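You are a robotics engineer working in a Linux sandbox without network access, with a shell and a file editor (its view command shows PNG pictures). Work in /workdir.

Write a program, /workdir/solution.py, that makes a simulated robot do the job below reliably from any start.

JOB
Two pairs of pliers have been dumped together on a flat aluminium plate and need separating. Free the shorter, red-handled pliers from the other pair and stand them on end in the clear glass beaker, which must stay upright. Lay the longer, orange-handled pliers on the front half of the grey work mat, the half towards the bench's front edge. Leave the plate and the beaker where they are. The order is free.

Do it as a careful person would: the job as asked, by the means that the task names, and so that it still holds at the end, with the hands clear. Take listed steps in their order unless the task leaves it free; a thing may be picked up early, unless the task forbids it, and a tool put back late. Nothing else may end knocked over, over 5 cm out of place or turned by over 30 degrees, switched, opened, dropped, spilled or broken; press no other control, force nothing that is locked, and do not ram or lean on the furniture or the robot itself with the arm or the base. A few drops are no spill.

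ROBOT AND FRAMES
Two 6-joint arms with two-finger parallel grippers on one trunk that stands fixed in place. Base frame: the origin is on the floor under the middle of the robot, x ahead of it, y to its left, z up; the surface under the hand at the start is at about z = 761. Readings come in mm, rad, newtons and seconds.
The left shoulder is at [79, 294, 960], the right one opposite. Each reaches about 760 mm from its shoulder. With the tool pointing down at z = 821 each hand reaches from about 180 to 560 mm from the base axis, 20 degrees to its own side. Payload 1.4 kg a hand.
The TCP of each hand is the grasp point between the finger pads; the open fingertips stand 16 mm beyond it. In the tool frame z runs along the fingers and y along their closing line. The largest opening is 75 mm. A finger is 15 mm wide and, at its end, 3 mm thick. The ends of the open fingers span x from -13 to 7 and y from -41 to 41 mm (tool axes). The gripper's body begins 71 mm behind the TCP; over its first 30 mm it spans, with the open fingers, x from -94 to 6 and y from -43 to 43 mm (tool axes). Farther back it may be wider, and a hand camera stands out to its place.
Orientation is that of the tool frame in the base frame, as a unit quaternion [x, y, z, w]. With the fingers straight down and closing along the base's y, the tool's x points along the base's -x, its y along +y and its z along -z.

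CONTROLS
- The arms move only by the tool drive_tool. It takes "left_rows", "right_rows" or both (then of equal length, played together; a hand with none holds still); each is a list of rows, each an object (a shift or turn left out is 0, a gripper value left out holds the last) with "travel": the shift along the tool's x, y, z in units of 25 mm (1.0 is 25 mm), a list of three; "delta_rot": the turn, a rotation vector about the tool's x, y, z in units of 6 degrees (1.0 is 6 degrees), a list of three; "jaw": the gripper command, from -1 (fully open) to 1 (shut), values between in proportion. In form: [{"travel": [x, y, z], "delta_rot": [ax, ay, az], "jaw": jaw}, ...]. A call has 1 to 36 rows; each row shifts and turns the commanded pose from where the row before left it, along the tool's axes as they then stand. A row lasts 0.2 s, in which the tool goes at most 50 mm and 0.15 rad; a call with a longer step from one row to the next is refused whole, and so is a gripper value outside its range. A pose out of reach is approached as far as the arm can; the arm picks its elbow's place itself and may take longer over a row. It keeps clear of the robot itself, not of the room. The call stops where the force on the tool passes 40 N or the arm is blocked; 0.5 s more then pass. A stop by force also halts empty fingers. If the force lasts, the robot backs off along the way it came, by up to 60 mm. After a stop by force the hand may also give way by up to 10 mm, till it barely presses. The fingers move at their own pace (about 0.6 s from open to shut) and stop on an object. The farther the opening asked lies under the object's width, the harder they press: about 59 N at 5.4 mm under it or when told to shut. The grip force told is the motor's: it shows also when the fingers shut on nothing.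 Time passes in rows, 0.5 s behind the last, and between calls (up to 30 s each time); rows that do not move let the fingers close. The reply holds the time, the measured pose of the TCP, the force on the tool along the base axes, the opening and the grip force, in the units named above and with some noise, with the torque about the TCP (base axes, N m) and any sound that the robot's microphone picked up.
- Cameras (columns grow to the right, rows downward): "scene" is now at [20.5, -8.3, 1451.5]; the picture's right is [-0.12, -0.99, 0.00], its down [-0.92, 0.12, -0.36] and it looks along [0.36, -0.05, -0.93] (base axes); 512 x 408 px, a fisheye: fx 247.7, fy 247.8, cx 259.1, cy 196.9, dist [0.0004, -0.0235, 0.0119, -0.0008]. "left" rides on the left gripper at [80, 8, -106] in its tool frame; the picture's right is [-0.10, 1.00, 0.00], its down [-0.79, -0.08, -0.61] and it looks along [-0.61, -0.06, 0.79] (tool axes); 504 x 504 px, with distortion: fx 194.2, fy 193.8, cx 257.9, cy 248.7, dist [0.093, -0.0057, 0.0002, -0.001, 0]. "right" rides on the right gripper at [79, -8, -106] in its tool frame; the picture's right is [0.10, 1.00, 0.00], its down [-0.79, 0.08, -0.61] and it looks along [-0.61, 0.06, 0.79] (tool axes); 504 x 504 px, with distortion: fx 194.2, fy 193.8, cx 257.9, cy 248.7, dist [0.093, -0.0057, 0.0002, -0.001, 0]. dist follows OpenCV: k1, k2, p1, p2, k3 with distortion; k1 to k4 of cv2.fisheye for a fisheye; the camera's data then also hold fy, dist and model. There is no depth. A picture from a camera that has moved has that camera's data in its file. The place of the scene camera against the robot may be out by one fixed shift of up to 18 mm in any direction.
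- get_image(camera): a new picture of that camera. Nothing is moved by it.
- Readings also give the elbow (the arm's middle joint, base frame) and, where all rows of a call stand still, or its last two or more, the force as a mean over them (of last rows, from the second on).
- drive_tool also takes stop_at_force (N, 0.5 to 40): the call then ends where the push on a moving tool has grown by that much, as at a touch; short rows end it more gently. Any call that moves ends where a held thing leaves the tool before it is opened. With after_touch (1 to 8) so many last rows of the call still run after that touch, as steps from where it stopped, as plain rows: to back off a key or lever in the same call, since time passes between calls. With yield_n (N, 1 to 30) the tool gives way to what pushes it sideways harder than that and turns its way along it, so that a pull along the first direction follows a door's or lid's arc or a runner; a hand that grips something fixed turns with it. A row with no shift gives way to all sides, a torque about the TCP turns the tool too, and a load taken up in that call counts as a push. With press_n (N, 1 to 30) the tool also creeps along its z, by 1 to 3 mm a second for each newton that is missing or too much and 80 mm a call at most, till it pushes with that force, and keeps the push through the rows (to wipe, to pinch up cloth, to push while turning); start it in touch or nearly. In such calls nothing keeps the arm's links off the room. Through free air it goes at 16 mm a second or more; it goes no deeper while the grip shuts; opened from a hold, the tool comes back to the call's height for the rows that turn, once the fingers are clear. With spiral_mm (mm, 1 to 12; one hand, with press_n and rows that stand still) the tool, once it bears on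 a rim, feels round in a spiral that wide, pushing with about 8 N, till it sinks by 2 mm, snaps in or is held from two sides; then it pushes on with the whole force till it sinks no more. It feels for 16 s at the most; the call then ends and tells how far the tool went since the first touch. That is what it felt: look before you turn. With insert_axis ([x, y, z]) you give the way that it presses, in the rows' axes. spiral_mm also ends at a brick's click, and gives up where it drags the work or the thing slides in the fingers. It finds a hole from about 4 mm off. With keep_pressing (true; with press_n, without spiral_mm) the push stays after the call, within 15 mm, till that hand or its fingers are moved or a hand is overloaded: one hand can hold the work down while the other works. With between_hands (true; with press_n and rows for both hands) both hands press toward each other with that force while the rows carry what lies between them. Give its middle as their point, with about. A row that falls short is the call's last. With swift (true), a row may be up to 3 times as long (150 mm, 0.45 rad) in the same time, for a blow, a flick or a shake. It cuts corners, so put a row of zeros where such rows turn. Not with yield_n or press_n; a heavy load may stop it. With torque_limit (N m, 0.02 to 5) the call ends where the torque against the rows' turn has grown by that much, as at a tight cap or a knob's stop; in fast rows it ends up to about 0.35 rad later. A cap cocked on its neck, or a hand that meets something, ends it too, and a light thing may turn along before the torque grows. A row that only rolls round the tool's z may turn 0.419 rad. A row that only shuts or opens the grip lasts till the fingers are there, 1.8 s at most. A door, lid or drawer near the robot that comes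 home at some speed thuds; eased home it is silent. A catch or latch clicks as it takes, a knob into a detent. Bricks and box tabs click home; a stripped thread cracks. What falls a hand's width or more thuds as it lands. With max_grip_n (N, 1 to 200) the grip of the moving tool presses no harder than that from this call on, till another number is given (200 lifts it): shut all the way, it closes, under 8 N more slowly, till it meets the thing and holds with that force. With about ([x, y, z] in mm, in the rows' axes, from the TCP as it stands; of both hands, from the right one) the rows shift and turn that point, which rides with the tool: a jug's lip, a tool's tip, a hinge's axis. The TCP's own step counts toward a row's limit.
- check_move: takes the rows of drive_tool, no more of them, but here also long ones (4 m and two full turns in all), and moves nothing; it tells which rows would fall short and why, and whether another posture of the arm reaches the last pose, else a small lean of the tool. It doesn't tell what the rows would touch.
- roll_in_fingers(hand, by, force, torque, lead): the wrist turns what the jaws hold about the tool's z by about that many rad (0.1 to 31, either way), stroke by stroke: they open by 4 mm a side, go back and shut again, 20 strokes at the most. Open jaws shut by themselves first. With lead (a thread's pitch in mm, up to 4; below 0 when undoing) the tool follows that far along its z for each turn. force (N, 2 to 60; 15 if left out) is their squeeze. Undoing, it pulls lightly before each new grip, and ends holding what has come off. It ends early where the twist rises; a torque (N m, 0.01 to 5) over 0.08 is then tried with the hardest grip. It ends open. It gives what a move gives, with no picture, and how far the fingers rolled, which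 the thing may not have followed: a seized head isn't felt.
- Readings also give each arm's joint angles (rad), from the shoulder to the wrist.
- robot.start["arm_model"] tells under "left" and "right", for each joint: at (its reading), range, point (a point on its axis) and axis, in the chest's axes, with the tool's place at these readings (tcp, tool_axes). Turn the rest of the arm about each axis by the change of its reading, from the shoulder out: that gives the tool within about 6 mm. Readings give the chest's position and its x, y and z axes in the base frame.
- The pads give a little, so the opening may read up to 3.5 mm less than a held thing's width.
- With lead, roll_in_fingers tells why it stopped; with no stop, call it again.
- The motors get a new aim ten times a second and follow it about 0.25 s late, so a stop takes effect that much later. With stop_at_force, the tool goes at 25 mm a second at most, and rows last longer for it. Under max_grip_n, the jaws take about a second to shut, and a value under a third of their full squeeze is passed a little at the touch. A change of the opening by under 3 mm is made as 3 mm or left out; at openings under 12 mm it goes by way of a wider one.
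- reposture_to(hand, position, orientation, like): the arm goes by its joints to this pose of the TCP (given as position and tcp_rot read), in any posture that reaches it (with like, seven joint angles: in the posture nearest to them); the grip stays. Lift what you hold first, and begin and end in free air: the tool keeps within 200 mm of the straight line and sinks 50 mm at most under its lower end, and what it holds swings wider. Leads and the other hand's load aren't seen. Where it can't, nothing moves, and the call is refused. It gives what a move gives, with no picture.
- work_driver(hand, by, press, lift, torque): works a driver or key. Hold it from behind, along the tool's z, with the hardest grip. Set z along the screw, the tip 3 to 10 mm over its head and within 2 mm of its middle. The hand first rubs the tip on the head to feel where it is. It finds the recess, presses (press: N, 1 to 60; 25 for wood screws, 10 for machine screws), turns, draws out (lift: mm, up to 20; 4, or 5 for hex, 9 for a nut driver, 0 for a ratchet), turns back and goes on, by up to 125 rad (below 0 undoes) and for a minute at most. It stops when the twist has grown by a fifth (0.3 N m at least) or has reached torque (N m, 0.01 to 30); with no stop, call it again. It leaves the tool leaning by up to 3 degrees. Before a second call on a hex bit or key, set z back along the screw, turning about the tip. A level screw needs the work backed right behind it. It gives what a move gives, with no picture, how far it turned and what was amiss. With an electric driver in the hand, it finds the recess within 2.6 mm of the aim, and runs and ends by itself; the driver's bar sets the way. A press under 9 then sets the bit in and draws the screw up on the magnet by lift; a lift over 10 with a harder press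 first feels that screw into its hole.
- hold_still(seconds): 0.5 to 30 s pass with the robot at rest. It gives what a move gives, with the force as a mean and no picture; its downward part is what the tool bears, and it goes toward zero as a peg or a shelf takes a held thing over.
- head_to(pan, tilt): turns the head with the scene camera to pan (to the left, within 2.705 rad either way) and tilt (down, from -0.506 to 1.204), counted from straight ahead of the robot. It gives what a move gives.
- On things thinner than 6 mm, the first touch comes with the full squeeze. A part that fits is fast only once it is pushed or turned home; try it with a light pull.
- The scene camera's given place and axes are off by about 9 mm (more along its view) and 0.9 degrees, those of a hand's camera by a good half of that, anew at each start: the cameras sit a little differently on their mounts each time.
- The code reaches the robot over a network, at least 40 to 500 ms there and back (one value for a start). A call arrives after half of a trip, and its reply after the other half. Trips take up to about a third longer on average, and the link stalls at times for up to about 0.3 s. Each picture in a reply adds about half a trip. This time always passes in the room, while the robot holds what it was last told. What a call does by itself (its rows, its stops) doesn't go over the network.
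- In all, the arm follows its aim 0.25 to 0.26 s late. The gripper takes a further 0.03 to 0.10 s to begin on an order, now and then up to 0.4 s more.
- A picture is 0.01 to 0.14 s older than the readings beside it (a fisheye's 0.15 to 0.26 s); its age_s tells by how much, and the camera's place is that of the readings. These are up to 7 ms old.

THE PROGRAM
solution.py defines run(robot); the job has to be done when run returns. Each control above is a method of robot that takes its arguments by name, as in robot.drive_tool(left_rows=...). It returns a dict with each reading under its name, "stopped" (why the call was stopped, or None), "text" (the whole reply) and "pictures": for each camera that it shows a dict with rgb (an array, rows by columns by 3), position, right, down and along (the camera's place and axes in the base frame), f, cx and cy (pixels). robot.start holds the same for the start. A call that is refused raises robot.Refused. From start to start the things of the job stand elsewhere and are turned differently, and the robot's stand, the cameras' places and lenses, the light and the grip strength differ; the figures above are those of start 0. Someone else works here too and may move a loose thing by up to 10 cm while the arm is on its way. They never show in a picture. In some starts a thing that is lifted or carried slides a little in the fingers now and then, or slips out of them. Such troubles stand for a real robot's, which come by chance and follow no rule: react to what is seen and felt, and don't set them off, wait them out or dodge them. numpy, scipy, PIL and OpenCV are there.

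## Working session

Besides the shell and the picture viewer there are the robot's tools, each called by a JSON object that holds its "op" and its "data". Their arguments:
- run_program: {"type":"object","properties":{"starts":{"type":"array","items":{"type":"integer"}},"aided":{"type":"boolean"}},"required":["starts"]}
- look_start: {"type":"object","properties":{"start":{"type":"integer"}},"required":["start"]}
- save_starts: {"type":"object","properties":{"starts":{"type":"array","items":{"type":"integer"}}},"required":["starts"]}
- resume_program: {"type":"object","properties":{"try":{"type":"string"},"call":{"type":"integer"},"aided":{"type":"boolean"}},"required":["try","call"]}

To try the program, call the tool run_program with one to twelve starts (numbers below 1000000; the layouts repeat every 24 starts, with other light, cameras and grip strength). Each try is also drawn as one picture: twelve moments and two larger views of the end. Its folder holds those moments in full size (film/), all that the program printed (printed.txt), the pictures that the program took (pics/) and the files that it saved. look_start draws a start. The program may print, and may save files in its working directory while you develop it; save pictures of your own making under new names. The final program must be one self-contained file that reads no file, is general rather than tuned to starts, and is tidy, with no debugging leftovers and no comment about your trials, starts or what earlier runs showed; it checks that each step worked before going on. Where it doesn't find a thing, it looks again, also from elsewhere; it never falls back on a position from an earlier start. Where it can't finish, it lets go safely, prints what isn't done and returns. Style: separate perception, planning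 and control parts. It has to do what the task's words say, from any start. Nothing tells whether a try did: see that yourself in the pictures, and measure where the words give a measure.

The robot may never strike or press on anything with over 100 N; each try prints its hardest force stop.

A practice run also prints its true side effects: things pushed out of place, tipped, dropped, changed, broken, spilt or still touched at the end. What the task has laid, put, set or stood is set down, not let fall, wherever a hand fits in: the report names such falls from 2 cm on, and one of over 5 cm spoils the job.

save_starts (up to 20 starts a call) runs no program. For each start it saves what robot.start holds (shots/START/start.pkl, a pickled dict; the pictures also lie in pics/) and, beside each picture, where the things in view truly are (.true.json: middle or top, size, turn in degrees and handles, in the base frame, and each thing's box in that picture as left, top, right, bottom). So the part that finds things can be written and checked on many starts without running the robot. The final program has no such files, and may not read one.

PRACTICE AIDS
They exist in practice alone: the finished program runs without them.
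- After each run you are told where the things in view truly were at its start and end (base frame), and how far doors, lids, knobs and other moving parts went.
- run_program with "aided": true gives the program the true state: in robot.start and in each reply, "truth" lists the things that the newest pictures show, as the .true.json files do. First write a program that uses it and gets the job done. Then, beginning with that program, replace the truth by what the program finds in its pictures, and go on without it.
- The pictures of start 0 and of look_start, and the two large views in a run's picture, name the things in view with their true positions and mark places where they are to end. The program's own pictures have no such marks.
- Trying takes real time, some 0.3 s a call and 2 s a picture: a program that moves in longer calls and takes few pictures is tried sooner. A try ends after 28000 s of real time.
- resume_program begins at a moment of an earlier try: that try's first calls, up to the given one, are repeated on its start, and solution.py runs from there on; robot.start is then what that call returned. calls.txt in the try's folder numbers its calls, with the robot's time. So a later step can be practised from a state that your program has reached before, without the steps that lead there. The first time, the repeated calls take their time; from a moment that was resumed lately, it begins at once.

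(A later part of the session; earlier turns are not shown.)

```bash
    return (level_frame(0, 0, 0, azimuth) @ frame(turn=(0, np.pi / 2, 0))
            @ frame((-RED.tip, 0, 0), (np.pi, 0, 0)))


def beaker_points(rim, loaded):
    """Points on the beaker's wall and, if it is loaded, round the pliers that stick out."""
    heights = np.arange(BENCH_Z - RIM_Z, 95 if loaded else 1, 8.5)
    return carry(rim, np.vstack([RIM.points[::3] * (1 + max(z, 0) / 80) + z * UP for z in heights]))


def ground_under(pose, plate):
    on_plate = plate is not None and np.all(
        np.abs(carry(inverse(plate), carry(pose, (45, 0, 0)))[:2]) < np.array(PLATE_SIZE) / 2)
    return PLATE_Z if on_plate else BENCH_Z


def find_lying(view, pliers, plate, other=None):
    """Look all over the bench for a pair that lies flat, maybe on top of the other one."""
    stray = leeway(5, 2, 3, 5, 2)
    matches = []
    for splay in np.array([0, 4, 8, 13]) * DEG:
        guess = Placed(pliers, level_frame(420, 30, PLATE_Z + 8), splay)
        matches.append(locate(view, guess, (280, 500), range(0, 360, 6), stray, (3, 2, 1.5), 3, 5))
        if matches[-1].sound(0.8, 50):
            break
    match = best_of(matches)
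    if not match.sound(0.6, 50):
        return None
    z = ground_under(match.pose, plate) + 8
    if other is not None and cKDTree(other.footprint).query(match.footprint[1::3])[0].min() < 18:
        z = other.pose[2, 3] + 12
    sight = match.pose[:3, 3] - view.eye
    pose = flattened(shifted(match.pose, sight * (z - match.pose[2, 3]) / sight[2]), z)
    return fit(view, match.at(pose), stray, (2, 1.5))


def find_standing(view, rim):
    """Look for the red pliers standing head down in the beaker."""
    foot = shifted(rim, -BEAKER_DEPTH * UP)
    matches = []
    for lean in [np.zeros(3), *(16 * DEG * RIM.normals[::12])]:
        for spin in np.arange(0, 180, 30) * DEG:
            pose = foot @ frame(-45 * np.cross(lean, UP), lean) @ head_down(spin)
            matches.append(fit(view, Placed(RED, pose, 7 * DEG),
                               np.array([3, 6, 6, 0.3, 0.15, 0.15, 0.06]), (4, 2, 1.5)))
    return best_of(matches)


def bare_pixels(view, mat):
    """Where the scene camera sees nothing but bench or mat, lit or in shadow."""
    (a, b), light = view.chroma, view.light
    on_mat = view.silhouette(carry(mat, MAT.points), 2)
    usual_a, usual_b, usual_light = (np.median(image[on_mat]) for image in (a, b, light))
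    mat_like = on_mat & (np.abs(a - usual_a) < 0.25) & (np.abs(b - usual_b) < 0.25)
    wood_like = (a > 0.02) & (a < 0.28) & (b > 0.2) & (b < 0.7)
    speckled = np.abs(light - ndimage.median_filter(light, 7)) > 0.11
    pale = on_mat & (light - ndimage.median_filter(light, 21) > 0.16) & (light > usual_light + 0.15)
    taken = ~(mat_like | wood_like) | speckled | pale | (light < usual_light - 1.1)
    return cv2.morphologyEx(taken.astype(np.uint8), cv2.MORPH_CLOSE, np.ones((5, 5))) == 0


def clutter_points(view, bare):
    """Points that things standing on the bench may take up, judged by their silhouettes."""
    x, y = np.meshgrid(np.arange(130, 860, 6.0), np.arange(-560, 640, 6.0), indexing="ij")

    def seen(image, z):
        return view.sample(image, view.project(np.stack([x, y, z + 0 * x], -1)))

    lit = bare & (view.light > np.median(view.light[bare]) - 0.5)
    front_edge = x[np.argmax(seen(1.0 * lit, BENCH_Z).mean(1) > 0.6), 0]
    standing = x > front_edge + 20
    points = [np.column_stack([x[~standing], y[~standing], BENCH_Z + 0 * x[~standing]])]
    for level in range(30):
        z = BENCH_Z + 2 + 10 * level
        if level % 4 == 3:
            standing = ndimage.binary_dilation(standing)  # things may widen toward the top
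        standing &= seen(1.0 * bare, z) < 0.6
        points.append(np.column_stack([x[standing], y[standing], z + 0 * x[standing]]))
    return np.vstack(points)


def read_scene(view, known_mat=None):
    """Find the things of the job; the mat levels the picture and anchors the world."""
    match = locate(view, Placed(MAT, level_frame(650, 150, MAT_Z)), (200, 350), range(-20, 21, 2),
                   leeway(20, 20, 1.5, 3), (4, 3, 2, 2), 3)
    if not match.sound(0.5, 70):
        return None
    mat = flattened(match.pose, MAT_Z)
    if known_mat is not None and gap(mat, known_mat)[0] < 20:
        mat = known_mat
    view.pose = mat @ inverse(match.pose) @ view.pose
    bare = bare_pixels(view, mat)

    match = locate(view, Placed(PLATE, level_frame(380, 50, PLATE_Z)), (200, 300), range(-90, 90, 4),
                   leeway(10, 1, 0.3, 5), (3, 2, 2), 3)
    plate = flattened(match.pose, PLATE_Z) if match.sound(0.6, 60) else None
    if plate is not None:
        bare |= view.silhouette(carry(plate, PLATE.points), 3)

    match = locate(view, Placed(RIM, level_frame(380, -50, RIM_Z)), (220, 450), [0],
                   leeway(5, 2, 0.3, 0.01), (2, 1.5))
    rim = flattened(match.pose, RIM_Z) if match.sound(0.5, 36) else None

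    orange = find_lying(view, ORANGE, plate)
    red = find_lying(view, RED, plate, orange)
    red_stands = False
    if rim is not None:
        red_stands = find_standing(view, rim).sound(0, 40 if red is None else red.hits + 1)
        bare |= view.silhouette(beaker_points(rim, red_stands), 2)
    lying = {pair.shape: pair for pair in (orange, None if red_stands else red) if pair}
    for pair in lying.values():
        bare |= view.silhouette(pair.footprint, 4)
    return Scene(mat, plate, rim, lying, red_stands, clutter_points(view, bare))


E
cat > src/p1c_hand.py <<'E'
# -- The hands' pictures ------------------------------------------------------

def find_fingers(view, tool, opening):
    """Where the hand's camera sees its own fingers; `tool` is where they should be."""
    guess = Placed(Outline.fingertips(opening), tool)
    starts = [tool @ frame((0.8 * up, side, 0.6 * up)) for up in (-10, 0, 10) for side in (-5, 0, 5)]
    match = best_of([fit(view, guess, leeway(8, 8, 0.01, 0.01), (6, 4, 2, 2), start) for start in starts])
    return match if match.sound(0, 34) else None


def hide_gripper(view, tool, opening):
    finger = np.array([(7, 0, 16), (-8, 0, 16), (7, 3, 16), (7, 0, -58), (2, 27, -58),
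                       (-94, 0, -65), (-94, 20, -65)]) + (0, opening / 2, 0)
    body = [(x, y, z) for x in (6, -94) for y in (-55, 55) for z in (-66, -100)]
    for part in (finger, finger * (1, -1, 1), body):
        view.hide(carry(tool, part), 3)


def hide_pliers(view, pair):
    x = pair.shape.footprint[:, 0]
    thickness = Pliers.HALF_THICKNESS * pair.pose[:3, 2]
    for part in (pair.footprint[x <= pair.shape.collar], pair.footprint[x >= pair.shape.collar]):
        view.hide(np.vstack([part + thickness, part - thickness]), 3)


def find_held(view, tool, load):
    """Where a pair sits in the fingers; it may have slid along them or sagged."""
    stray = np.array([15, 2, 4, 4 * DEG, 15 * DEG, 6 * DEG, 0.3 * DEG])
    matches = []
    for sag in np.array([0, -12, 12, -25, 25]) * DEG:
        guess = load.at(tool @ frame(turn=(0, sag, 0)) @ load.pose)
        matches.append(locate(view, guess, (40, 4), [0], stray, (8, 5, 3, 2, 2), tries=1))
        if matches[-1].sound(0.8, 25):
            break
    return best_of(matches) if best_of(matches).sound(0.5, 22) else None


def find_near(view, pair, reach):
    """A lying pair, near where it is expected."""
    match = locate(view, pair, reach, range(-12, 13, 4), leeway(8, 4, 5, 5, 1.5), (8, 5, 3, 2, 2))
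    return match if match.sound(0.7, 30) else None


def find_plate(view, plate):
    match = locate(view, Placed(PLATE, plate), 50, range(-8, 9, 4), leeway(20, 15, 4, 4), (14, 8, 4, 2, 2))
    return match if match.sound(0.7, 40) else None


def find_mat(view, mat, pivot):
    """Where a point of the mat appears to be, judged by the edges in view."""
    guess = Placed(MAT.moved(inverse(pivot) @ mat), pivot)
    match = best_of([fit(view, guess, leeway(6, 6, 3, 3), (first, 10, 5, 3, 2)) for first in (10, 18, 28)])
    return match if match.sound(0.5, 15) else None


def find_rim(view, rim, reach):
    """The beaker's rim, up to `reach` from where it is expected, sideways or in height."""
    guess, matches = Placed(RIM, rim), []
    for rise in np.linspace(-reach, reach, 1 + 2 * int(reach / 9)) * 0.8:
        start = search(view, guess.at(shifted(rim, rise * UP)), reach, [0], 1.5)[0]
        matches.append(fit(view, guess, leeway(reach / 2, reach / 3, 2.5, 0.01), (7, 4, 3, 2, 2), start.pose))
    return best_of(matches) if best_of(matches).sound(0.65, 25) else None


E
python - <<'E'
s=open('/workdir/src/p2_planning.py').read()
i=s.index('@dataclass\nclass Load'); j=s.index('def grip_on')
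s=s[:i]+s[j:]
i=s.index('def look_pose'); j=s.index('def park_pose')
s=s[:i]+'''def held_width(load):
    """The handles' width between the fingers; a load's pose is given in the tool's axes."""
    return load.shape.width(inverse(load.pose)[0, 3], load.splay)


def look_pose(rim, azimuth, side):
    """Where the red pliers are held while their hand looks past them at the rim."""
    return (level_frame(*rim[:3, 3], azimuth) @ frame((-115, 70 * side, 45), (0, 25 * DEG, 0))
            @ head_down(0))


'''+s[j:]
s=s.replace("load.width + 10","held_width(load) + 10")
s=s.replace('''    points = carry(load.pose, load.pliers.footprint)
    return np.column_stack([points, np.full(len(points), 6)])''','''    return np.column_stack([load.footprint, np.full(len(load.footprint), 6)])''')
s=s.replace("head_down(RED, azimuth)","head_down(azimuth)")
i=s.index('    def pick(self')
s=s[:i]+'''    def pick(self, hands, pair, sequel):
        """Rating, hand and grip for taking up a pair; sequel(hand, load, bar) rates what follows."""
        best = (0.0, None, None)
        for (place, ceiling), hand, facing, lean in itertools.product(
                GRIP_PLACES[pair.shape], hands, (1, -1), GRIP_LEANS[pair.shape]):
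            grip = grip_on(place, lean * DEG, facing)
            tool = (pair.pose @ grip)[None]
            bar = best[0] + 0.03
            play = (FULL_OPENING - pair.shape.width(place, pair.splay) - 4) / 10
            rating = self.rate(hand, [tool, shifted(tool, HOVER * UP)], hand_balls(None),
                               self.everything, [min(ceiling, play)], bar)[0]
            if rating > bar:
                rating = min(rating, sequel(hand, Placed(pair.shape, inverse(grip)), bar))
            if rating > bar:
                best = (rating, hand, grip)
        return best


'''
open('/workdir/src/p2_planning.py','w').write(s)

s=open('/workdir/src/p3_control.py').read()
s=s.replace('''            match = find_fingers(view, self.reading, self.opening)
            if match.hits >= 34:
''','''            match = find_fingers(view, self.reading, self.opening)
            if match:
''')
s=s.replace("gap(self.aim, self.reading)[0] > 35","gap(self.aim, self.reading)[0] > 70")
s=s.replace('''        if self.load is not None and self.opening < self.load.width / 2:
            name, self.load = self.load.pliers.cue, None''','''        if self.load is not None and self.opening < 15:
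            name, self.load = self.load.shape.cue, None''')
s=s.replace("        self.load = None\n\n    def note","        self.load = None\n        self.trail = []\n\n    def note")
s=s.replace('''        self.follow(aims)
        self.twist = np.eye(4)
''','''        self.twist, self.trail = np.eye(4), []
        self.follow(aims)
''')
s=s.replace('''        allowance = gap(self.reading, wanted)[0] + 18
''','''        allowance = gap(self.reading, wanted)[0] + 25
        self.trail.append(self.pose)
''')
i=s.index('    def touch_down'); j=s.index('    def open(self')
s=s[:i]+'''    def retrace(self):
        """Go back the way that the hand has come since its last long move."""
        for pose in self.trail[::-1]:
            self.move(pose, 8)
        self.trail = []

    def touch_down(self, reach):
        """Sink in small steps till the load is borne from below; tells if it is."""
        self.trail.append(self.pose)
        start = self.reading[2, 3]
        free_lag = start - self.aim[2, 3] + 18  # joint friction holds the arm up at first
        while start - self.reading[2, 3] < reach:
            before = self.reading[2, 3]
            self.follow([shifted(self.aim, -4 * UP)])
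            lag = self.reading[2, 3] - self.aim[2, 3]
            if before - self.reading[2, 3] > 2.5:
                free_lag = lag
            if lag > free_lag + 9:
                return True
        return False

'''+s[j:]
i=s.index('class Job:')
s=s[:i]+'''class Job:
    """The job's steps; each checks its outcome and raises a Setback if that is amiss."""

    HEAD_POSES = ((0.0, 1.05), (-0.3, 1.15), (0.3, 0.95))
    ROUNDS = 12

    def __init__(self, robot):
        self.robot = robot
        self.hands = [Hand(robot, "left"), Hand(robot, "right")]
        self.scene = self.planner = None

    # -- Looking ---------------------------------------------------------------

    def survey(self):
        """Take the arms out of the way and look at the bench, from elsewhere if need be."""
        for hand in self.hands:
            hand.retrace()
            self.park(hand)
        held = [hand.load.shape for hand in self.hands if hand.load]
        for pan, tilt in self.HEAD_POSES:
            self.robot.head_to(pan=pan, tilt=tilt)
            view = View(self.robot.get_image(camera="scene")["pictures"]["scene"])
            scene = read_scene(view, self.scene and self.scene.mat)
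            if scene is None:
                continue
            self.scene, self.planner = scene, Planner(scene)
            found = [*scene.lying, *held] + [RED] * scene.red_stands
            if scene.rim is not None and RED in found and ORANGE in found:
                return
        if self.scene is None:
            raise Setback("the mat is not to be seen")

    def look(self, hand):
        """A picture of the hand's camera; it also tells anew how a load sits in the fingers."""
        view = hand.look()
        if hand.load is not None:
            held = find_held(view, hand.pose, hand.load)
            if held is None:
                raise Setback("the pliers are not seen between the fingers")
            hand.load = held.at(inverse(hand.pose) @ held.pose)
            hide_pliers(view, held)
        return view

    def tie_to_plate(self, hand, view):
        plate = self.scene.plate
        return plate is not None and hand.tie(view, find_plate(view, plate), plate)

    def tie_to_mat(self, hand, view):
        pivot = level_frame(*hand.pose[:2, 3], MAT_Z)
        return hand.tie(view, find_mat(view, self.scene.mat, pivot), pivot)

    def tie_to_rim(self, hand, reach):
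        view = self.look(hand)
        return hand.tie(view, find_rim(view, self.scene.rim, reach), self.scene.rim)

    def sight(self, hand, pair, reach):
        """A lying pair as the hand's camera sees it."""
        view = self.look(hand)
        if not self.tie_to_plate(hand, view):
            self.tie_to_mat(hand, view)
        seen = find_near(view, pair, reach)
        if seen is None:
            raise Setback(f"the {pair.shape.cue} pliers are not where they were")
        return seen

    # -- Moving ----------------------------------------------------------------

    def travel(self, hand, goal):
        path = self.planner.route(hand, goal)
        if path is None:
            raise Setback(f"the {hand.side} arm has no free way")
        hand.sweep(path)

    def park(self, hand):
        goal = shifted(park_pose(hand.side), hand.offset)
        if gap(hand.pose, goal)[0] < 50:
            return
        if self.planner is None:
            hand.sweep(line_between(hand.reading, goal, 5, 0.02))
        else:
            self.travel(hand, goal)

    # -- Steps -----------------------------------------------------------------

    def pick(self, pliers, sequel):
        """Take up a lying pair with a grip that suits what follows; returns the hand."""
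        pair = self.scene.lying.get(pliers)
        if pair is None:
            raise Setback(f"the {pliers.cue} pliers are not to be seen")
        _, hand, grip = self.planner.pick(self.hands, pair, sequel)
        if hand is None:
            raise Setback(f"no hand can take the {pliers.cue} pliers to their place")
        hand.open()
        self.travel(hand, shifted(pair.pose @ grip, HOVER * UP))
        pair = self.sight(hand, pair, 40)
        for other in self.hands:
            if not other.finger_shifts:
                other.offset = hand.offset
        for height in (40, 16, 0):
            hand.move(shifted(pair.pose @ grip, height * UP), 2.5 if height else 1.5)
            pair = self.sight(hand, pair, 15)
        if hand.move(pair.pose @ grip) > 5:
            raise Setback("the fingers do not get round the handles")
        load = Placed(pliers, inverse(hand.pose) @ pair.pose)
        hand.shut()
        if abs(hand.opening - held_width(load)) > 8:
            hand.open()
            raise Setback(f"the fingers did not shut on the {pliers.cue} handles")
        hand.load = load.at(shifted(load.pose, (0, -load.pose[1, 3], 0)))
        hand.trail = []
        hand.follow(line_between(hand.aim, shifted(hand.aim, 36 * UP), 6, 1))
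        hand.follow(line_between(hand.aim, shifted(hand.aim, (HOVER - 20) * UP), 15, 1))
        self.tie_to_plate(hand, self.look(hand))
        return hand

    def stand(self, hand):
        """Stand the red pliers head down in the beaker."""
        if self.scene.rim is None:
            raise Setback("the beaker is not to be seen")
        rating, (azimuth, side) = self.planner.stand(hand, hand.load)
        if rating <= 0:
            raise Setback("the beaker is out of reach with this grip")
        rim = self.scene.rim
        upright = frame(rim[:3, 3]) @ head_down(azimuth)

        def bring_tip_to(height, tolerance):
            hand.move(shifted(upright, height * UP) @ inverse(hand.load.pose), tolerance)

        self.travel(hand, look_pose(rim, azimuth, side) @ inverse(hand.load.pose))
        if not self.tie_to_rim(hand, 40):
            raise Setback("the beaker is not where it was")
        bring_tip_to(45, 8)
        bring_tip_to(18, 3)
        if not self.tie_to_rim(hand, 18):
            raise Setback("the beaker's rim is not under the pliers")
        bring_tip_to(10, 3)
        bring_tip_to(-18, 3)
        self.tie_to_rim(hand, 9)
        bring_tip_to(-45, 2.5)
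        self.look(hand)
        bring_tip_to(-72, 2.5)
        if not hand.touch_down(32):
            raise Setback("the pliers do not reach the beaker's bottom")
        self.look(hand)
        hand.open()
        self.scene.red_stands = True
        self.planner = Planner(self.scene)
        hand.move(hand.pose @ frame((0, 0, -65)), 12)
        hand.move(shifted(hand.pose, 50 * UP), 12)
        hand.trail = []

    def lay(self, hand, spots):
        """Lay the held pliers flat on the best of these resting places."""
        rating, spot = self.planner.lay(hand, hand.load, spots)
        if rating <= 0:
            raise Setback("no free place is in reach with this grip")
        self.travel(hand, shifted(staged(spot @ inverse(hand.load.pose)), 25 * UP))
        self.tie_to_mat(hand, self.look(hand))
        hand.move(staged(spot @ inverse(hand.load.pose)), 4)
        self.tie_to_mat(hand, self.look(hand))
        hand.move(shifted(spot, SKIM * UP) @ inverse(hand.load.pose), 2.5)
        self.tie_to_mat(hand, self.look(hand))
        hand.move(shifted(spot, 14 * UP) @ inverse(hand.load.pose), 2)
        if not hand.touch_down(28):
            raise Setback("the pliers do not reach the surface")
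        self.tie_to_mat(hand, self.look(hand))
        tool = hand.pose
        hand.open(hand.opening + 12)
        hand.move(shifted(tool, SKIM * UP), 5)
        hand.move(staged(tool), 10)
        hand.trail = []
        self.look(hand)

    # -- The whole job ---------------------------------------------------------

    def undone(self):
        scene = self.scene
        if scene is None:
            return [RED, ORANGE]
        held = [hand.load.shape for hand in self.hands if hand.load]
        done = {RED: scene.red_stands, ORANGE: ORANGE in scene.lying and on_front_half(scene.lying[ORANGE], scene.mat)}
        return held or [pliers for pliers in (RED, ORANGE) if not done[pliers]]

    def advance(self, pliers):
        planner = self.planner
        holder = next((hand for hand in self.hands if hand.load), None)
        if pliers is RED:
            self.stand(holder or self.pick(RED, lambda *choice: planner.stand(*choice)[0]))
        else:
            holder = holder or self.pick(
                ORANGE, lambda hand, load, bar: planner.lay(hand, load, planner.mat_spots, bar)[0])
            self.lay(holder, planner.mat_spots)

    def work(self):
        for _ in range(self.ROUNDS):
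            try:
                self.survey()
                if not self.undone():
                    return
                self.advance(self.undone()[0])
            except Setback as setback:
                print(f"Setback: {setback}.")


def run(robot):
    job = Job(robot)
    job.work()
    print("undone", [p.cue for p in job.undone()])
'''
s=s.replace('''    def correct(self, view, seen, known):
        """Tie the hand and its picture to the world by a thing whose place is known."""
        correction = known @ inverse(seen)
''','''    def tie(self, view, seen, known):
        """Tie the hand and its picture to the world by a thing whose pose is known, if it is seen."""
        if seen is None:
            return False
        correction = known @ inverse(seen.pose)
''').replace('''turn_between(self.reading, pose))
''','''turn_between(self.reading, pose))
        return True
''')
open('/workdir/src/p3_control.py','w').write(s)
s=open('/workdir/src/p2_planning.py').read()
s=s.replace('''def hand_balls''','''def on_front_half(pair, mat):
    x, y, _ = carry(inverse(mat), pair.footprint).T
    return x.min() > -MAT_SIZE[0] / 2 - 10 and x.max() < 10 and np.abs(y).max() < MAT_SIZE[1] / 2


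def hand_balls''')
open('/workdir/src/p2_planning.py','w').write(s)
E
cat > dev/dbg.py <<'E'


# ---- development trace (not part of the final file) ----
import pickle as _pk, traceback as _tb
np.set_printoptions(precision=1, suppress=True, linewidth=220)
_LOG=[]; _T=[0.0]; _LAST=[None]
def _ypr(T): return Rotation.from_matrix(T[:3,:3]).as_euler('ZYX',degrees=True)
def _say(*a): print('%5.1f'%_T[0],*a)
def _pl(m): return m and dict(cue=m.shape.cue,pose=m.pose,splay=m.splay,hits=m.hits,visible=m.visible)
def _rec(kind,view,**k): _LOG.append(dict(kind=kind,pic=view._pic,n=view._n,pose=view.pose.copy(),**k))
_vi=View.__init__; _N=[0]
def _vinit(s,p): _vi(s,p); s._pic=p; _N[0]+=1; s._n=_N[0]
View.__init__=_vinit
def _wrap(name,fn):
    o=globals()[name]
    def w(*a,**k):
        r=o(*a,**k); fn(r,*a,**k); return r
    globals()[name]=w
def _wrapm(cls,name,after=None,before=None):
    o=getattr(cls,name)
    def w(*a,**k):
        b=before(*a,**k) if before else None
        r=o(*a,**k)
        if after: after(r,b,*a,**k)
        return r
    setattr(cls,name,w)
_wrap('best_of',lambda r,*a:_LAST.__setitem__(0,r))
def _q(m): l=m or _LAST[0]; return ('' if m else 'FAILED ')+'%d/%d'%(l.hits,l.visible)
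def _held(m,view,tool,load):
    l=m or _LAST[0]; d=inverse(load.pose)@inverse(tool)@l.pose; _rec('held',view,m=_pl(l),tool=tool,load=_pl(load))
    _say('  #%d held'%view._n,_q(m),'change',d[:3,3],_ypr(d),'grip at',(inverse(l.pose)@tool)[:3,3],'splay %.1f'%(l.splay/DEG))
_wrap('find_held',_held)
def _rim(m,view,rim,reach,*a):
    l=m or _LAST[0]; _rec('rim',view,m=_pl(l),rim=rim,reach=reach); _say('  #%d rim'%view._n,_q(m),l.pose[:3,3]-rim[:3,3],_ypr(inverse(rim)@l.pose))
_wrap('find_rim',_rim)
_wrap('find_plate',lambda m,v,p:(_rec('plate',v,m=_pl(m or _LAST[0]),plate=p),m or _say('  #%d plate'%v._n,_q(m))))
_wrap('find_mat',lambda m,v,mat,pv:(_rec('mat',v,seen=(m or _LAST[0]).pose@inverse(pv)@mat,mat=mat,pivot=pv),_say('  #%d mat'%v._n,_q(m))))
def _near(m,v,pair,reach):
    l=m or _LAST[0]; _rec('near',v,m=_pl(l),pair=_pl(pair),reach=reach); _say('  #%d near'%v._n,_q(m),l.pose[:3,3],_ypr(l.pose),'splay %.1f'%(l.splay/DEG))
_wrap('find_near',_near)
_wrap('find_standing',lambda m,v,rim:(_rec('standing',v,m=_pl(m)),m.hits>20 and _say('  standing',_q(m),'tip',carry(m.pose,(122,0,0))-rim[:3,3],'splay %.1f'%(m.splay/DEG))))
def _scene(sc,view,*a,**k):
    _rec('scene',view,scene=sc and dict(mat=sc.mat,plate=sc.plate,rim=sc.rim,stands=sc.red_stands,lying=[_pl(v) for v in sc.lying.values()]))
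    if sc is None: return _say('scene None')
    _say('#%d SCENE plate'%view._n,None if sc.plate is None else sc.plate[:2,3],'rim',None if sc.rim is None else sc.rim[:2,3],'stands',sc.red_stands,{k.cue:np.r_[v.pose[:3,3],_ypr(v.pose)[0],v.splay/DEG,v.hits].round().astype(int).tolist() for k,v in sc.lying.items()})
_wrap('read_scene',_scene)
_wrapm(Hand,'look',lambda v,b,h:_rec('look',v,tool=h.pose,reading=h.reading,aim=h.aim,opening=h.opening,side=h.side,shifts=list(h.finger_shifts),load=_pl(h.load)))
_wrapm(Hand,'tie',lambda r,b,h,v,*a:r and (_rec('tie',v,offset=h.offset,twist=h.twist),_say('  #%d tie'%v._n,'d',h.pose[:3,3]-b[:3,3],'offset',h.offset,'twist',np.degrees(turn_between(np.eye(4),h.twist)))),lambda h,*a:h.pose)
_wrapm(Hand,'move',lambda r,b,h,g,*a,**k:_say('  move to',g[:3,3],'left',h.pose[:3,3]-g[:3,3],'%.1fdeg'%np.degrees(gap(h.pose,g)[1]),'lag',h.reading[:3,3]-h.aim[:3,3]))
_wrapm(Hand,'sweep',lambda r,b,h,*a,**k:_say('  sweep',h.side,h.reading[:3,3],'lag',h.reading[:3,3]-h.aim[:3,3],'%.1fdeg'%np.degrees(gap(h.aim,h.reading)[1])))
_wrapm(Hand,'touch_down',lambda r,b,h,*a:_say('  touch',r,'lowest z',h.load.at(h.pose@h.load.pose).footprint[:,2].min().round(1),'ypr',_ypr(h.pose@h.load.pose),'lag',h.reading[:3,3]-h.aim[:3,3]))
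_wrapm(Hand,'shut',lambda r,b,h:_say('  shut',h.opening,'fingers',len(h.finger_shifts),h.finger_shifts and np.median(h.finger_shifts,0)))
_wrapm(Planner,'pick',lambda r,b,p,hs,pl,*a:_say('PICK',pl.shape.cue,'%.2f'%r[0],r[1] and (r[1].side,round(r[2][0,3]),int(np.sign(r[2][0,0])),round(np.degrees(np.arcsin(r[2][0,2]))))))
_wrapm(Job,'stand',before=lambda j,h,*a:j.scene.rim is not None and _say('STAND',[np.round(x,2).tolist() for x in j.planner.stand(h,h.load)]))
def _lay(j,h,spots,*a):
    r,s=j.planner.lay(h,h.load,spots); _say('LAY %.2f'%r,s is not None and (carry(s,(41,0,0)),_ypr(s)[0].round()))
_wrapm(Job,'lay',before=_lay)
class _Spy:
    def __init__(s,r): s._r=r
    def __getattr__(s,n):
        a=getattr(s._r,n)
        if n in('start','Refused'): return a
        def f(**k):
            r=a(**k); _T[0]=r.get('time',_T[0]); t=r.get('text','')
            if r.get('stopped') or 'short' in t or 'sound' in t.lower() or 'heard' in t.lower(): _say('  !!',n,r.get('stopped'),'|',[l[:200] for l in t.split('\n') if 'short' in l or 'sound' in l.lower() or 'heard' in l.lower()][:3])
            if 'truth' in r and n=='get_image': _LOG.append(dict(kind='truth',n=_N[0]+1,truth=r['truth']))
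            return r
        return f
_run=run
def run(robot):
    try: _run(_Spy(robot))
    except Exception: print(_tb.format_exc())
    finally: _pk.dump(dict(start=robot.start,log=_LOG),open('trace.pkl','wb'))
E
cat > dev/show.py <<'E'
# show.py RUN n1,n2,.. [cols] [zoom] [box]
from load import *
import sys
def trace(run): return pickle.load(open(glob.glob(f'/workdir/runs/{run}/trace.pkl')[0],'rb'))
SH={'red':RED,'orange':ORANGE,'line':RIM,'grey':PLATE}
def PL(d): return d and Placed(SH[d['cue']],d['pose'],d['splay'],d['hits'],d['visible'])
def overlay(L,n,zoom=1,box=None):
    E=[e for e in L if e['n']==n and 'pic' in e]; v=View(E[0]['pic']); o=np.array(box[:2] if box else (0,0))
    im=v.rgb if box is None else v.rgb[box[1]:box[3],box[0]:box[2]]; im=cv2.resize(im,None,fx=zoom,fy=zoom,interpolation=cv2.INTER_CUBIC if zoom>1 else cv2.INTER_AREA)
    for e in E:
        v.pose=e['pose']; it=[]
        if 'm' in e and (e['kind']!='standing' or e['m']['hits']>30): it=[(PL(e['m']),(255,0,255) if e['kind']=='plate' else (0,255,0))]
        if e['kind']=='look': it=[(Placed(Outline.fingertips(e['opening']),e['tool']),(0,255,255))]
        if e['kind']=='mat': it=[(Placed(MAT,e['seen']),(255,0,255))]
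        if e['kind']=='scene' and e['scene']:
            s=e['scene']; it=[(p,(0,255,0)) for p in[Placed(MAT,s['mat']),Placed(PLATE,s['plate']),Placed(RIM,s['rim'])]+[PL(p) for p in s['lying']] if p.pose is not None]
        for m,col in it:
            for p in (v.project(carry(m.pose,m.shape.splayed(m.shape.outline(carry(inverse(m.pose),v.eye))[0],m.splay)))-o+.5)*zoom-.5: cv2.circle(im,tuple(int(a) for a in np.round(p)),1 if zoom>=.8 and not v.fisheye else 0,col,-1)
    cv2.putText(im,str(n),(4,16),0,.6,(255,255,0),2); return im
if __name__=='__main__':
    a=sys.argv; L=trace(a[1])['log']; box=tuple(map(int,a[5].split(','))) if len(a)>5 else None
    sheet([overlay(L,int(n),float(a[4]) if len(a)>4 else 1,box) for n in a[2].split(',')],int(a[3]) if len(a)>3 else 4)
E
src/build.sh dev; cd dev; python - <<'E'
from load import *
import time
for n,G in list(logs('006_*'))[:3]:
    c,r=G['log'][0]; t0=time.time(); sc=read_scene(View(r['pictures'][c])); print({k.cue:(carry(inverse(sc.plate),v.pose[:3,3]),round(v.splay/DEG,1),v.hits) for k,v in sc.lying.items()},sc.red_stands,time.time()-t0)
E
```

```text
1343 solution.py
{'orange': (array([ 1.7, 40. ,  7.9]), np.float64(0.1), 74), 'red': (array([10. , 40.6, 19.6]), np.float64(0.5), 92)} False 7.597695589065552
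{'orange': (array([ 1.2, 40.5,  8. ]), np.float64(-0.0), 76), 'red': (array([10.1, 40.9, 19.8]), np.float64(0.9), 94)} False 3.0627503395080566
{'orange': (array([ 1.8, 39.4,  8. ]), np.float64(0.2), 70), 'red': (array([ 9.9, 40.5, 19.8]), np.float64(0.7), 90)} False 8.017865180969238
```

{"op": "run_program", "data": {"starts": [0]}}

```text
start 0: the program ran to its end; ended at 303 s after 120 calls; force stops 0; side effects: none; picture: runs/009_start0/film.png
truly, at the start (base frame, mm): pliers middle [320.0, 85.0, 789.0], turned -91.0 degrees; water pump pliers middle [320.0, 79.0, 777.0], turned -90.0 degrees; grey work mat top [530.0, 215.0, 762.0], turned -90.0 degrees; big fan flashlight button middle [490.0, 238.0, 910.0], slid to -0.0 (shut 0.0, open 1.0); big fan flashlight middle [523.0, 228.0, 882.0], turned 73.0 degrees; aluminium cooling plate middle [320.0, 80.0, 765.0], turned -90.0 degrees; lab beaker middle [350.0, -191.0, 808.0], turned -6.0 degrees; big fan flashlight tail cap middle [524.0, 228.0, 772.0], turned 73.0 degrees; nail brush middle [460.0, -135.0, 778.0], turned -85.0 degrees; cotton swab middle [495.0, -45.0, 764.0], turned -10.0 degrees; battery pack middle [520.0, 475.0, 816.0], turned 60.0 degrees; led board middle [550.0, -35.0, 764.0], turned -90.0 degrees; solder spool middle [491.0, -246.0, 782.0], turned -60.0 degrees; solder spool middle [673.0, 109.0, 783.0], turned -113.0 degrees; cotton swab middle [546.0, -122.0, 763.0], turned -3.0 degrees; cotton swab middle [542.0, -144.0, 763.0], turned 4.0 degrees
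truly, at the end (base frame, mm): pliers middle [356.0, -182.0, 850.0], turned -92.0 degrees; beaker top [355.0, -196.0, 765.0], turned -7.0 degrees; water pump pliers middle [326.0, 79.0, 777.0], turned -89.0 degrees; grey work mat top [530.0, 215.0, 762.0], turned -90.0 degrees; big fan flashlight middle [523.0, 228.0, 882.0], turned 73.0 degrees; lab beaker middle [353.0, -196.0, 808.0], turned -7.0 degrees; battery pack middle [520.0, 475.0, 816.0], turned 60.0 degrees; battery cell middle [482.0, 556.0, 799.0], turned -90.0 degrees; soldering iron cord middle [493.0, -450.0, 767.0]; alcohol bottle cap middle [475.0, -685.0, 894.0], turned -80.0 degrees; cell rack middle [465.0, 590.0, 776.0], turned -90.0 degrees; solder spool middle [491.0, -246.0, 782.0], turned -60.0 degrees; soldering iron middle [594.0, -330.0, 807.0], turned 0.0 degrees; big fan flashlight tail cap middle [524.0, 228.0, 772.0], turned 73.0 degrees; alcohol bottle middle [475.0, -685.0, 830.0], turned -80.0 degrees; solder station heat dial middle [579.0, -511.0, 795.0], turned to -120.0 degrees (shut -120.0, open 120.0)
truly, parts that move: big fan flashlight button slides from 0 (shut) to 1 (open) mm: -0 at the start, -0 to -0 on the way, -0 at the end; solder station heat dial turns from -120 (shut) to 120 (open) degrees: -120 at the start, -120 to -120 on the way, -120 at the end; charger go key slides from 0 (shut) to 2 (open) mm: -0 at the start, -0 to -0 on the way, -0 at the end; fine tweezers arm turns from 0 (shut) to 2 (open) degrees: -0 at the start, -0 to -0 on the way, -0 at the end; big fan flashlight cooling fan turns from 0 (shut) to 360 (open) degrees: -0 at the start, -0 to -0 on the way, -0 at the end; charger lid turns from 0 (shut) to 105 (open) degrees: -0 at the start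, -0 to -0 on the way, -0 at the end
NE plate [313.4  89.7] rim [ 403.4 -449.1] stands False {'orange': [321, 130, 777, -91, 0, 94]}
181.6 #28 SCENE plate [313.4  89.5] rim [ 407.7 -446. ] stands False {'orange': [321, 130, 777, -91, 0, 94]}
Setback: the red pliers are not to be seen.
188.1 #29 SCENE plate [313.5  89.7] rim [ 405.8 -447.4] stands False {'orange': [321, 130, 777, -91, 0, 94]}
194.2 #30 SCENE plate [313.3  89.6] rim [ 403.4 -449.2] stands False {'orange': [321, 130, 777, -91, 0, 94]}
200.8 #31 SCENE plate [313.5  89.2] rim [ 407.6 -445.3] stands False {'orange': [321, 129, 777, -91, 0, 94]}
Setback: the red pliers are not to be seen.
206.9 #32 SCENE plate [313.4  89.9] rim [ 406.1 -447.8] stands False {'orange': [321, 130, 777, -91, 0, 94]}
213.9 #33 SCENE plate [313.4  89.9] rim [ 403.4 -449.6] stands False {'orange': [321, 130, 777, -91, 0, 94]}
220.6 #34 SCENE plate [313.4  89.9] rim [ 407.8 -446.4] stands False {'orange': [321, 131, 777, -91, 0, 94]}
Setback: the red pliers are not to be seen.
226.8 #35 SCENE plate [313.6  89.5] rim [ 405.8 -447.9] stands False {'orange': [321, 130, 777, -91, 0, 93]}
233.6 #36 SCENE plate [313.3  89.9] rim [ 403.6 -449.5] stands False {'orange': [321, 130, 777, -91, 0, 94]}
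240.4 #37 SCENE plate [313.4  89.7] rim [ 407.9 -446.9] stands False {'orange': [321, 130, 777, -91, 0, 94]}
Setback: the red pliers are not to be seen.
247.4 #38 SCENE plate [313.5  89.9] rim [ 406.  -447.8] stands False {'orange': [321, 130, 777, -91, 0, 94]}
254.6 #39 SCENE plate [313.3  89.9] rim [ 403.8 -450.5] stands False {'orange': [321, 130, 777, -90, 0, 94]}
261.9 #40 SCENE plate [313.3  89.6] rim [ 407.8 -446.6] stands False {'orange': [321, 130, 777, -91, 0, 94]}
Setback: the red pliers are not to be seen.
268.8 #41 SCENE plate [313.4  90.2] rim [ 406.  -448.8] stands False {'orange': [321, 131, 777, -91, 0, 94]}
275.4 #42 SCENE plate [313.3  89.7] rim [ 403.4 -449.2] stands False {'orange': [321, 130, 777, -91, 0, 94]}
282.0 #43 SCENE plate [313.4  89.9] rim [ 407.7 -446.9] stands False {'orange': [321, 130, 777, -91, 0, 94]}
Setback: the red pliers are not to be seen.
288.6 #44 SCENE plate [313.4  89.7] rim [ 406.1 -447.9] stands False {'orange': [321, 130, 777, -91, 0, 94]}
295.3 #45 SCENE plate [313.3  90. ] rim [ 403.8 -450. ] stands False {'orange': [321, 130, 777, -91, 0, 94]}
302.4 #46 SCENE plate [313.4  89.7] rim [ 407.8 -446.5] stands False {'orange': [321, 130, 777, -91, 0, 93]}
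Setback: the red pliers are not to be seen.
undone ['red', 'orange']
```

```bash
cd /workdir; ls; ls runs; wc -l src/*.py; cat src/build.sh
```

```text
__pycache__
dev
pics
runs
shots
solution.py
src
start0
002_start1
004_start5
005_start0
005_start1
005_start9
006_start0
006_start1
006_start11
006_start15
006_start16
006_start17
006_start19
006_start2
006_start20
006_start4
006_start7
006_start9
007_start5
008_start0
009_start0
  101 src/p0_base.py
  348 src/p1a_perception.py
  131 src/p1b_survey.py
   64 src/p1c_hand.py
  276 src/p2_planning.py
  350 src/p3_control.py
 1270 total
#!/bin/bash
# build.sh [dev]: joins the parts into solution.py; "dev" appends the development trace
cd /workdir
cat src/p*.py > solution.py
[ "$1" = dev ] && cat dev/dbg.py >> solution.py
python -m py_compile solution.py && wc -l solution.py
```

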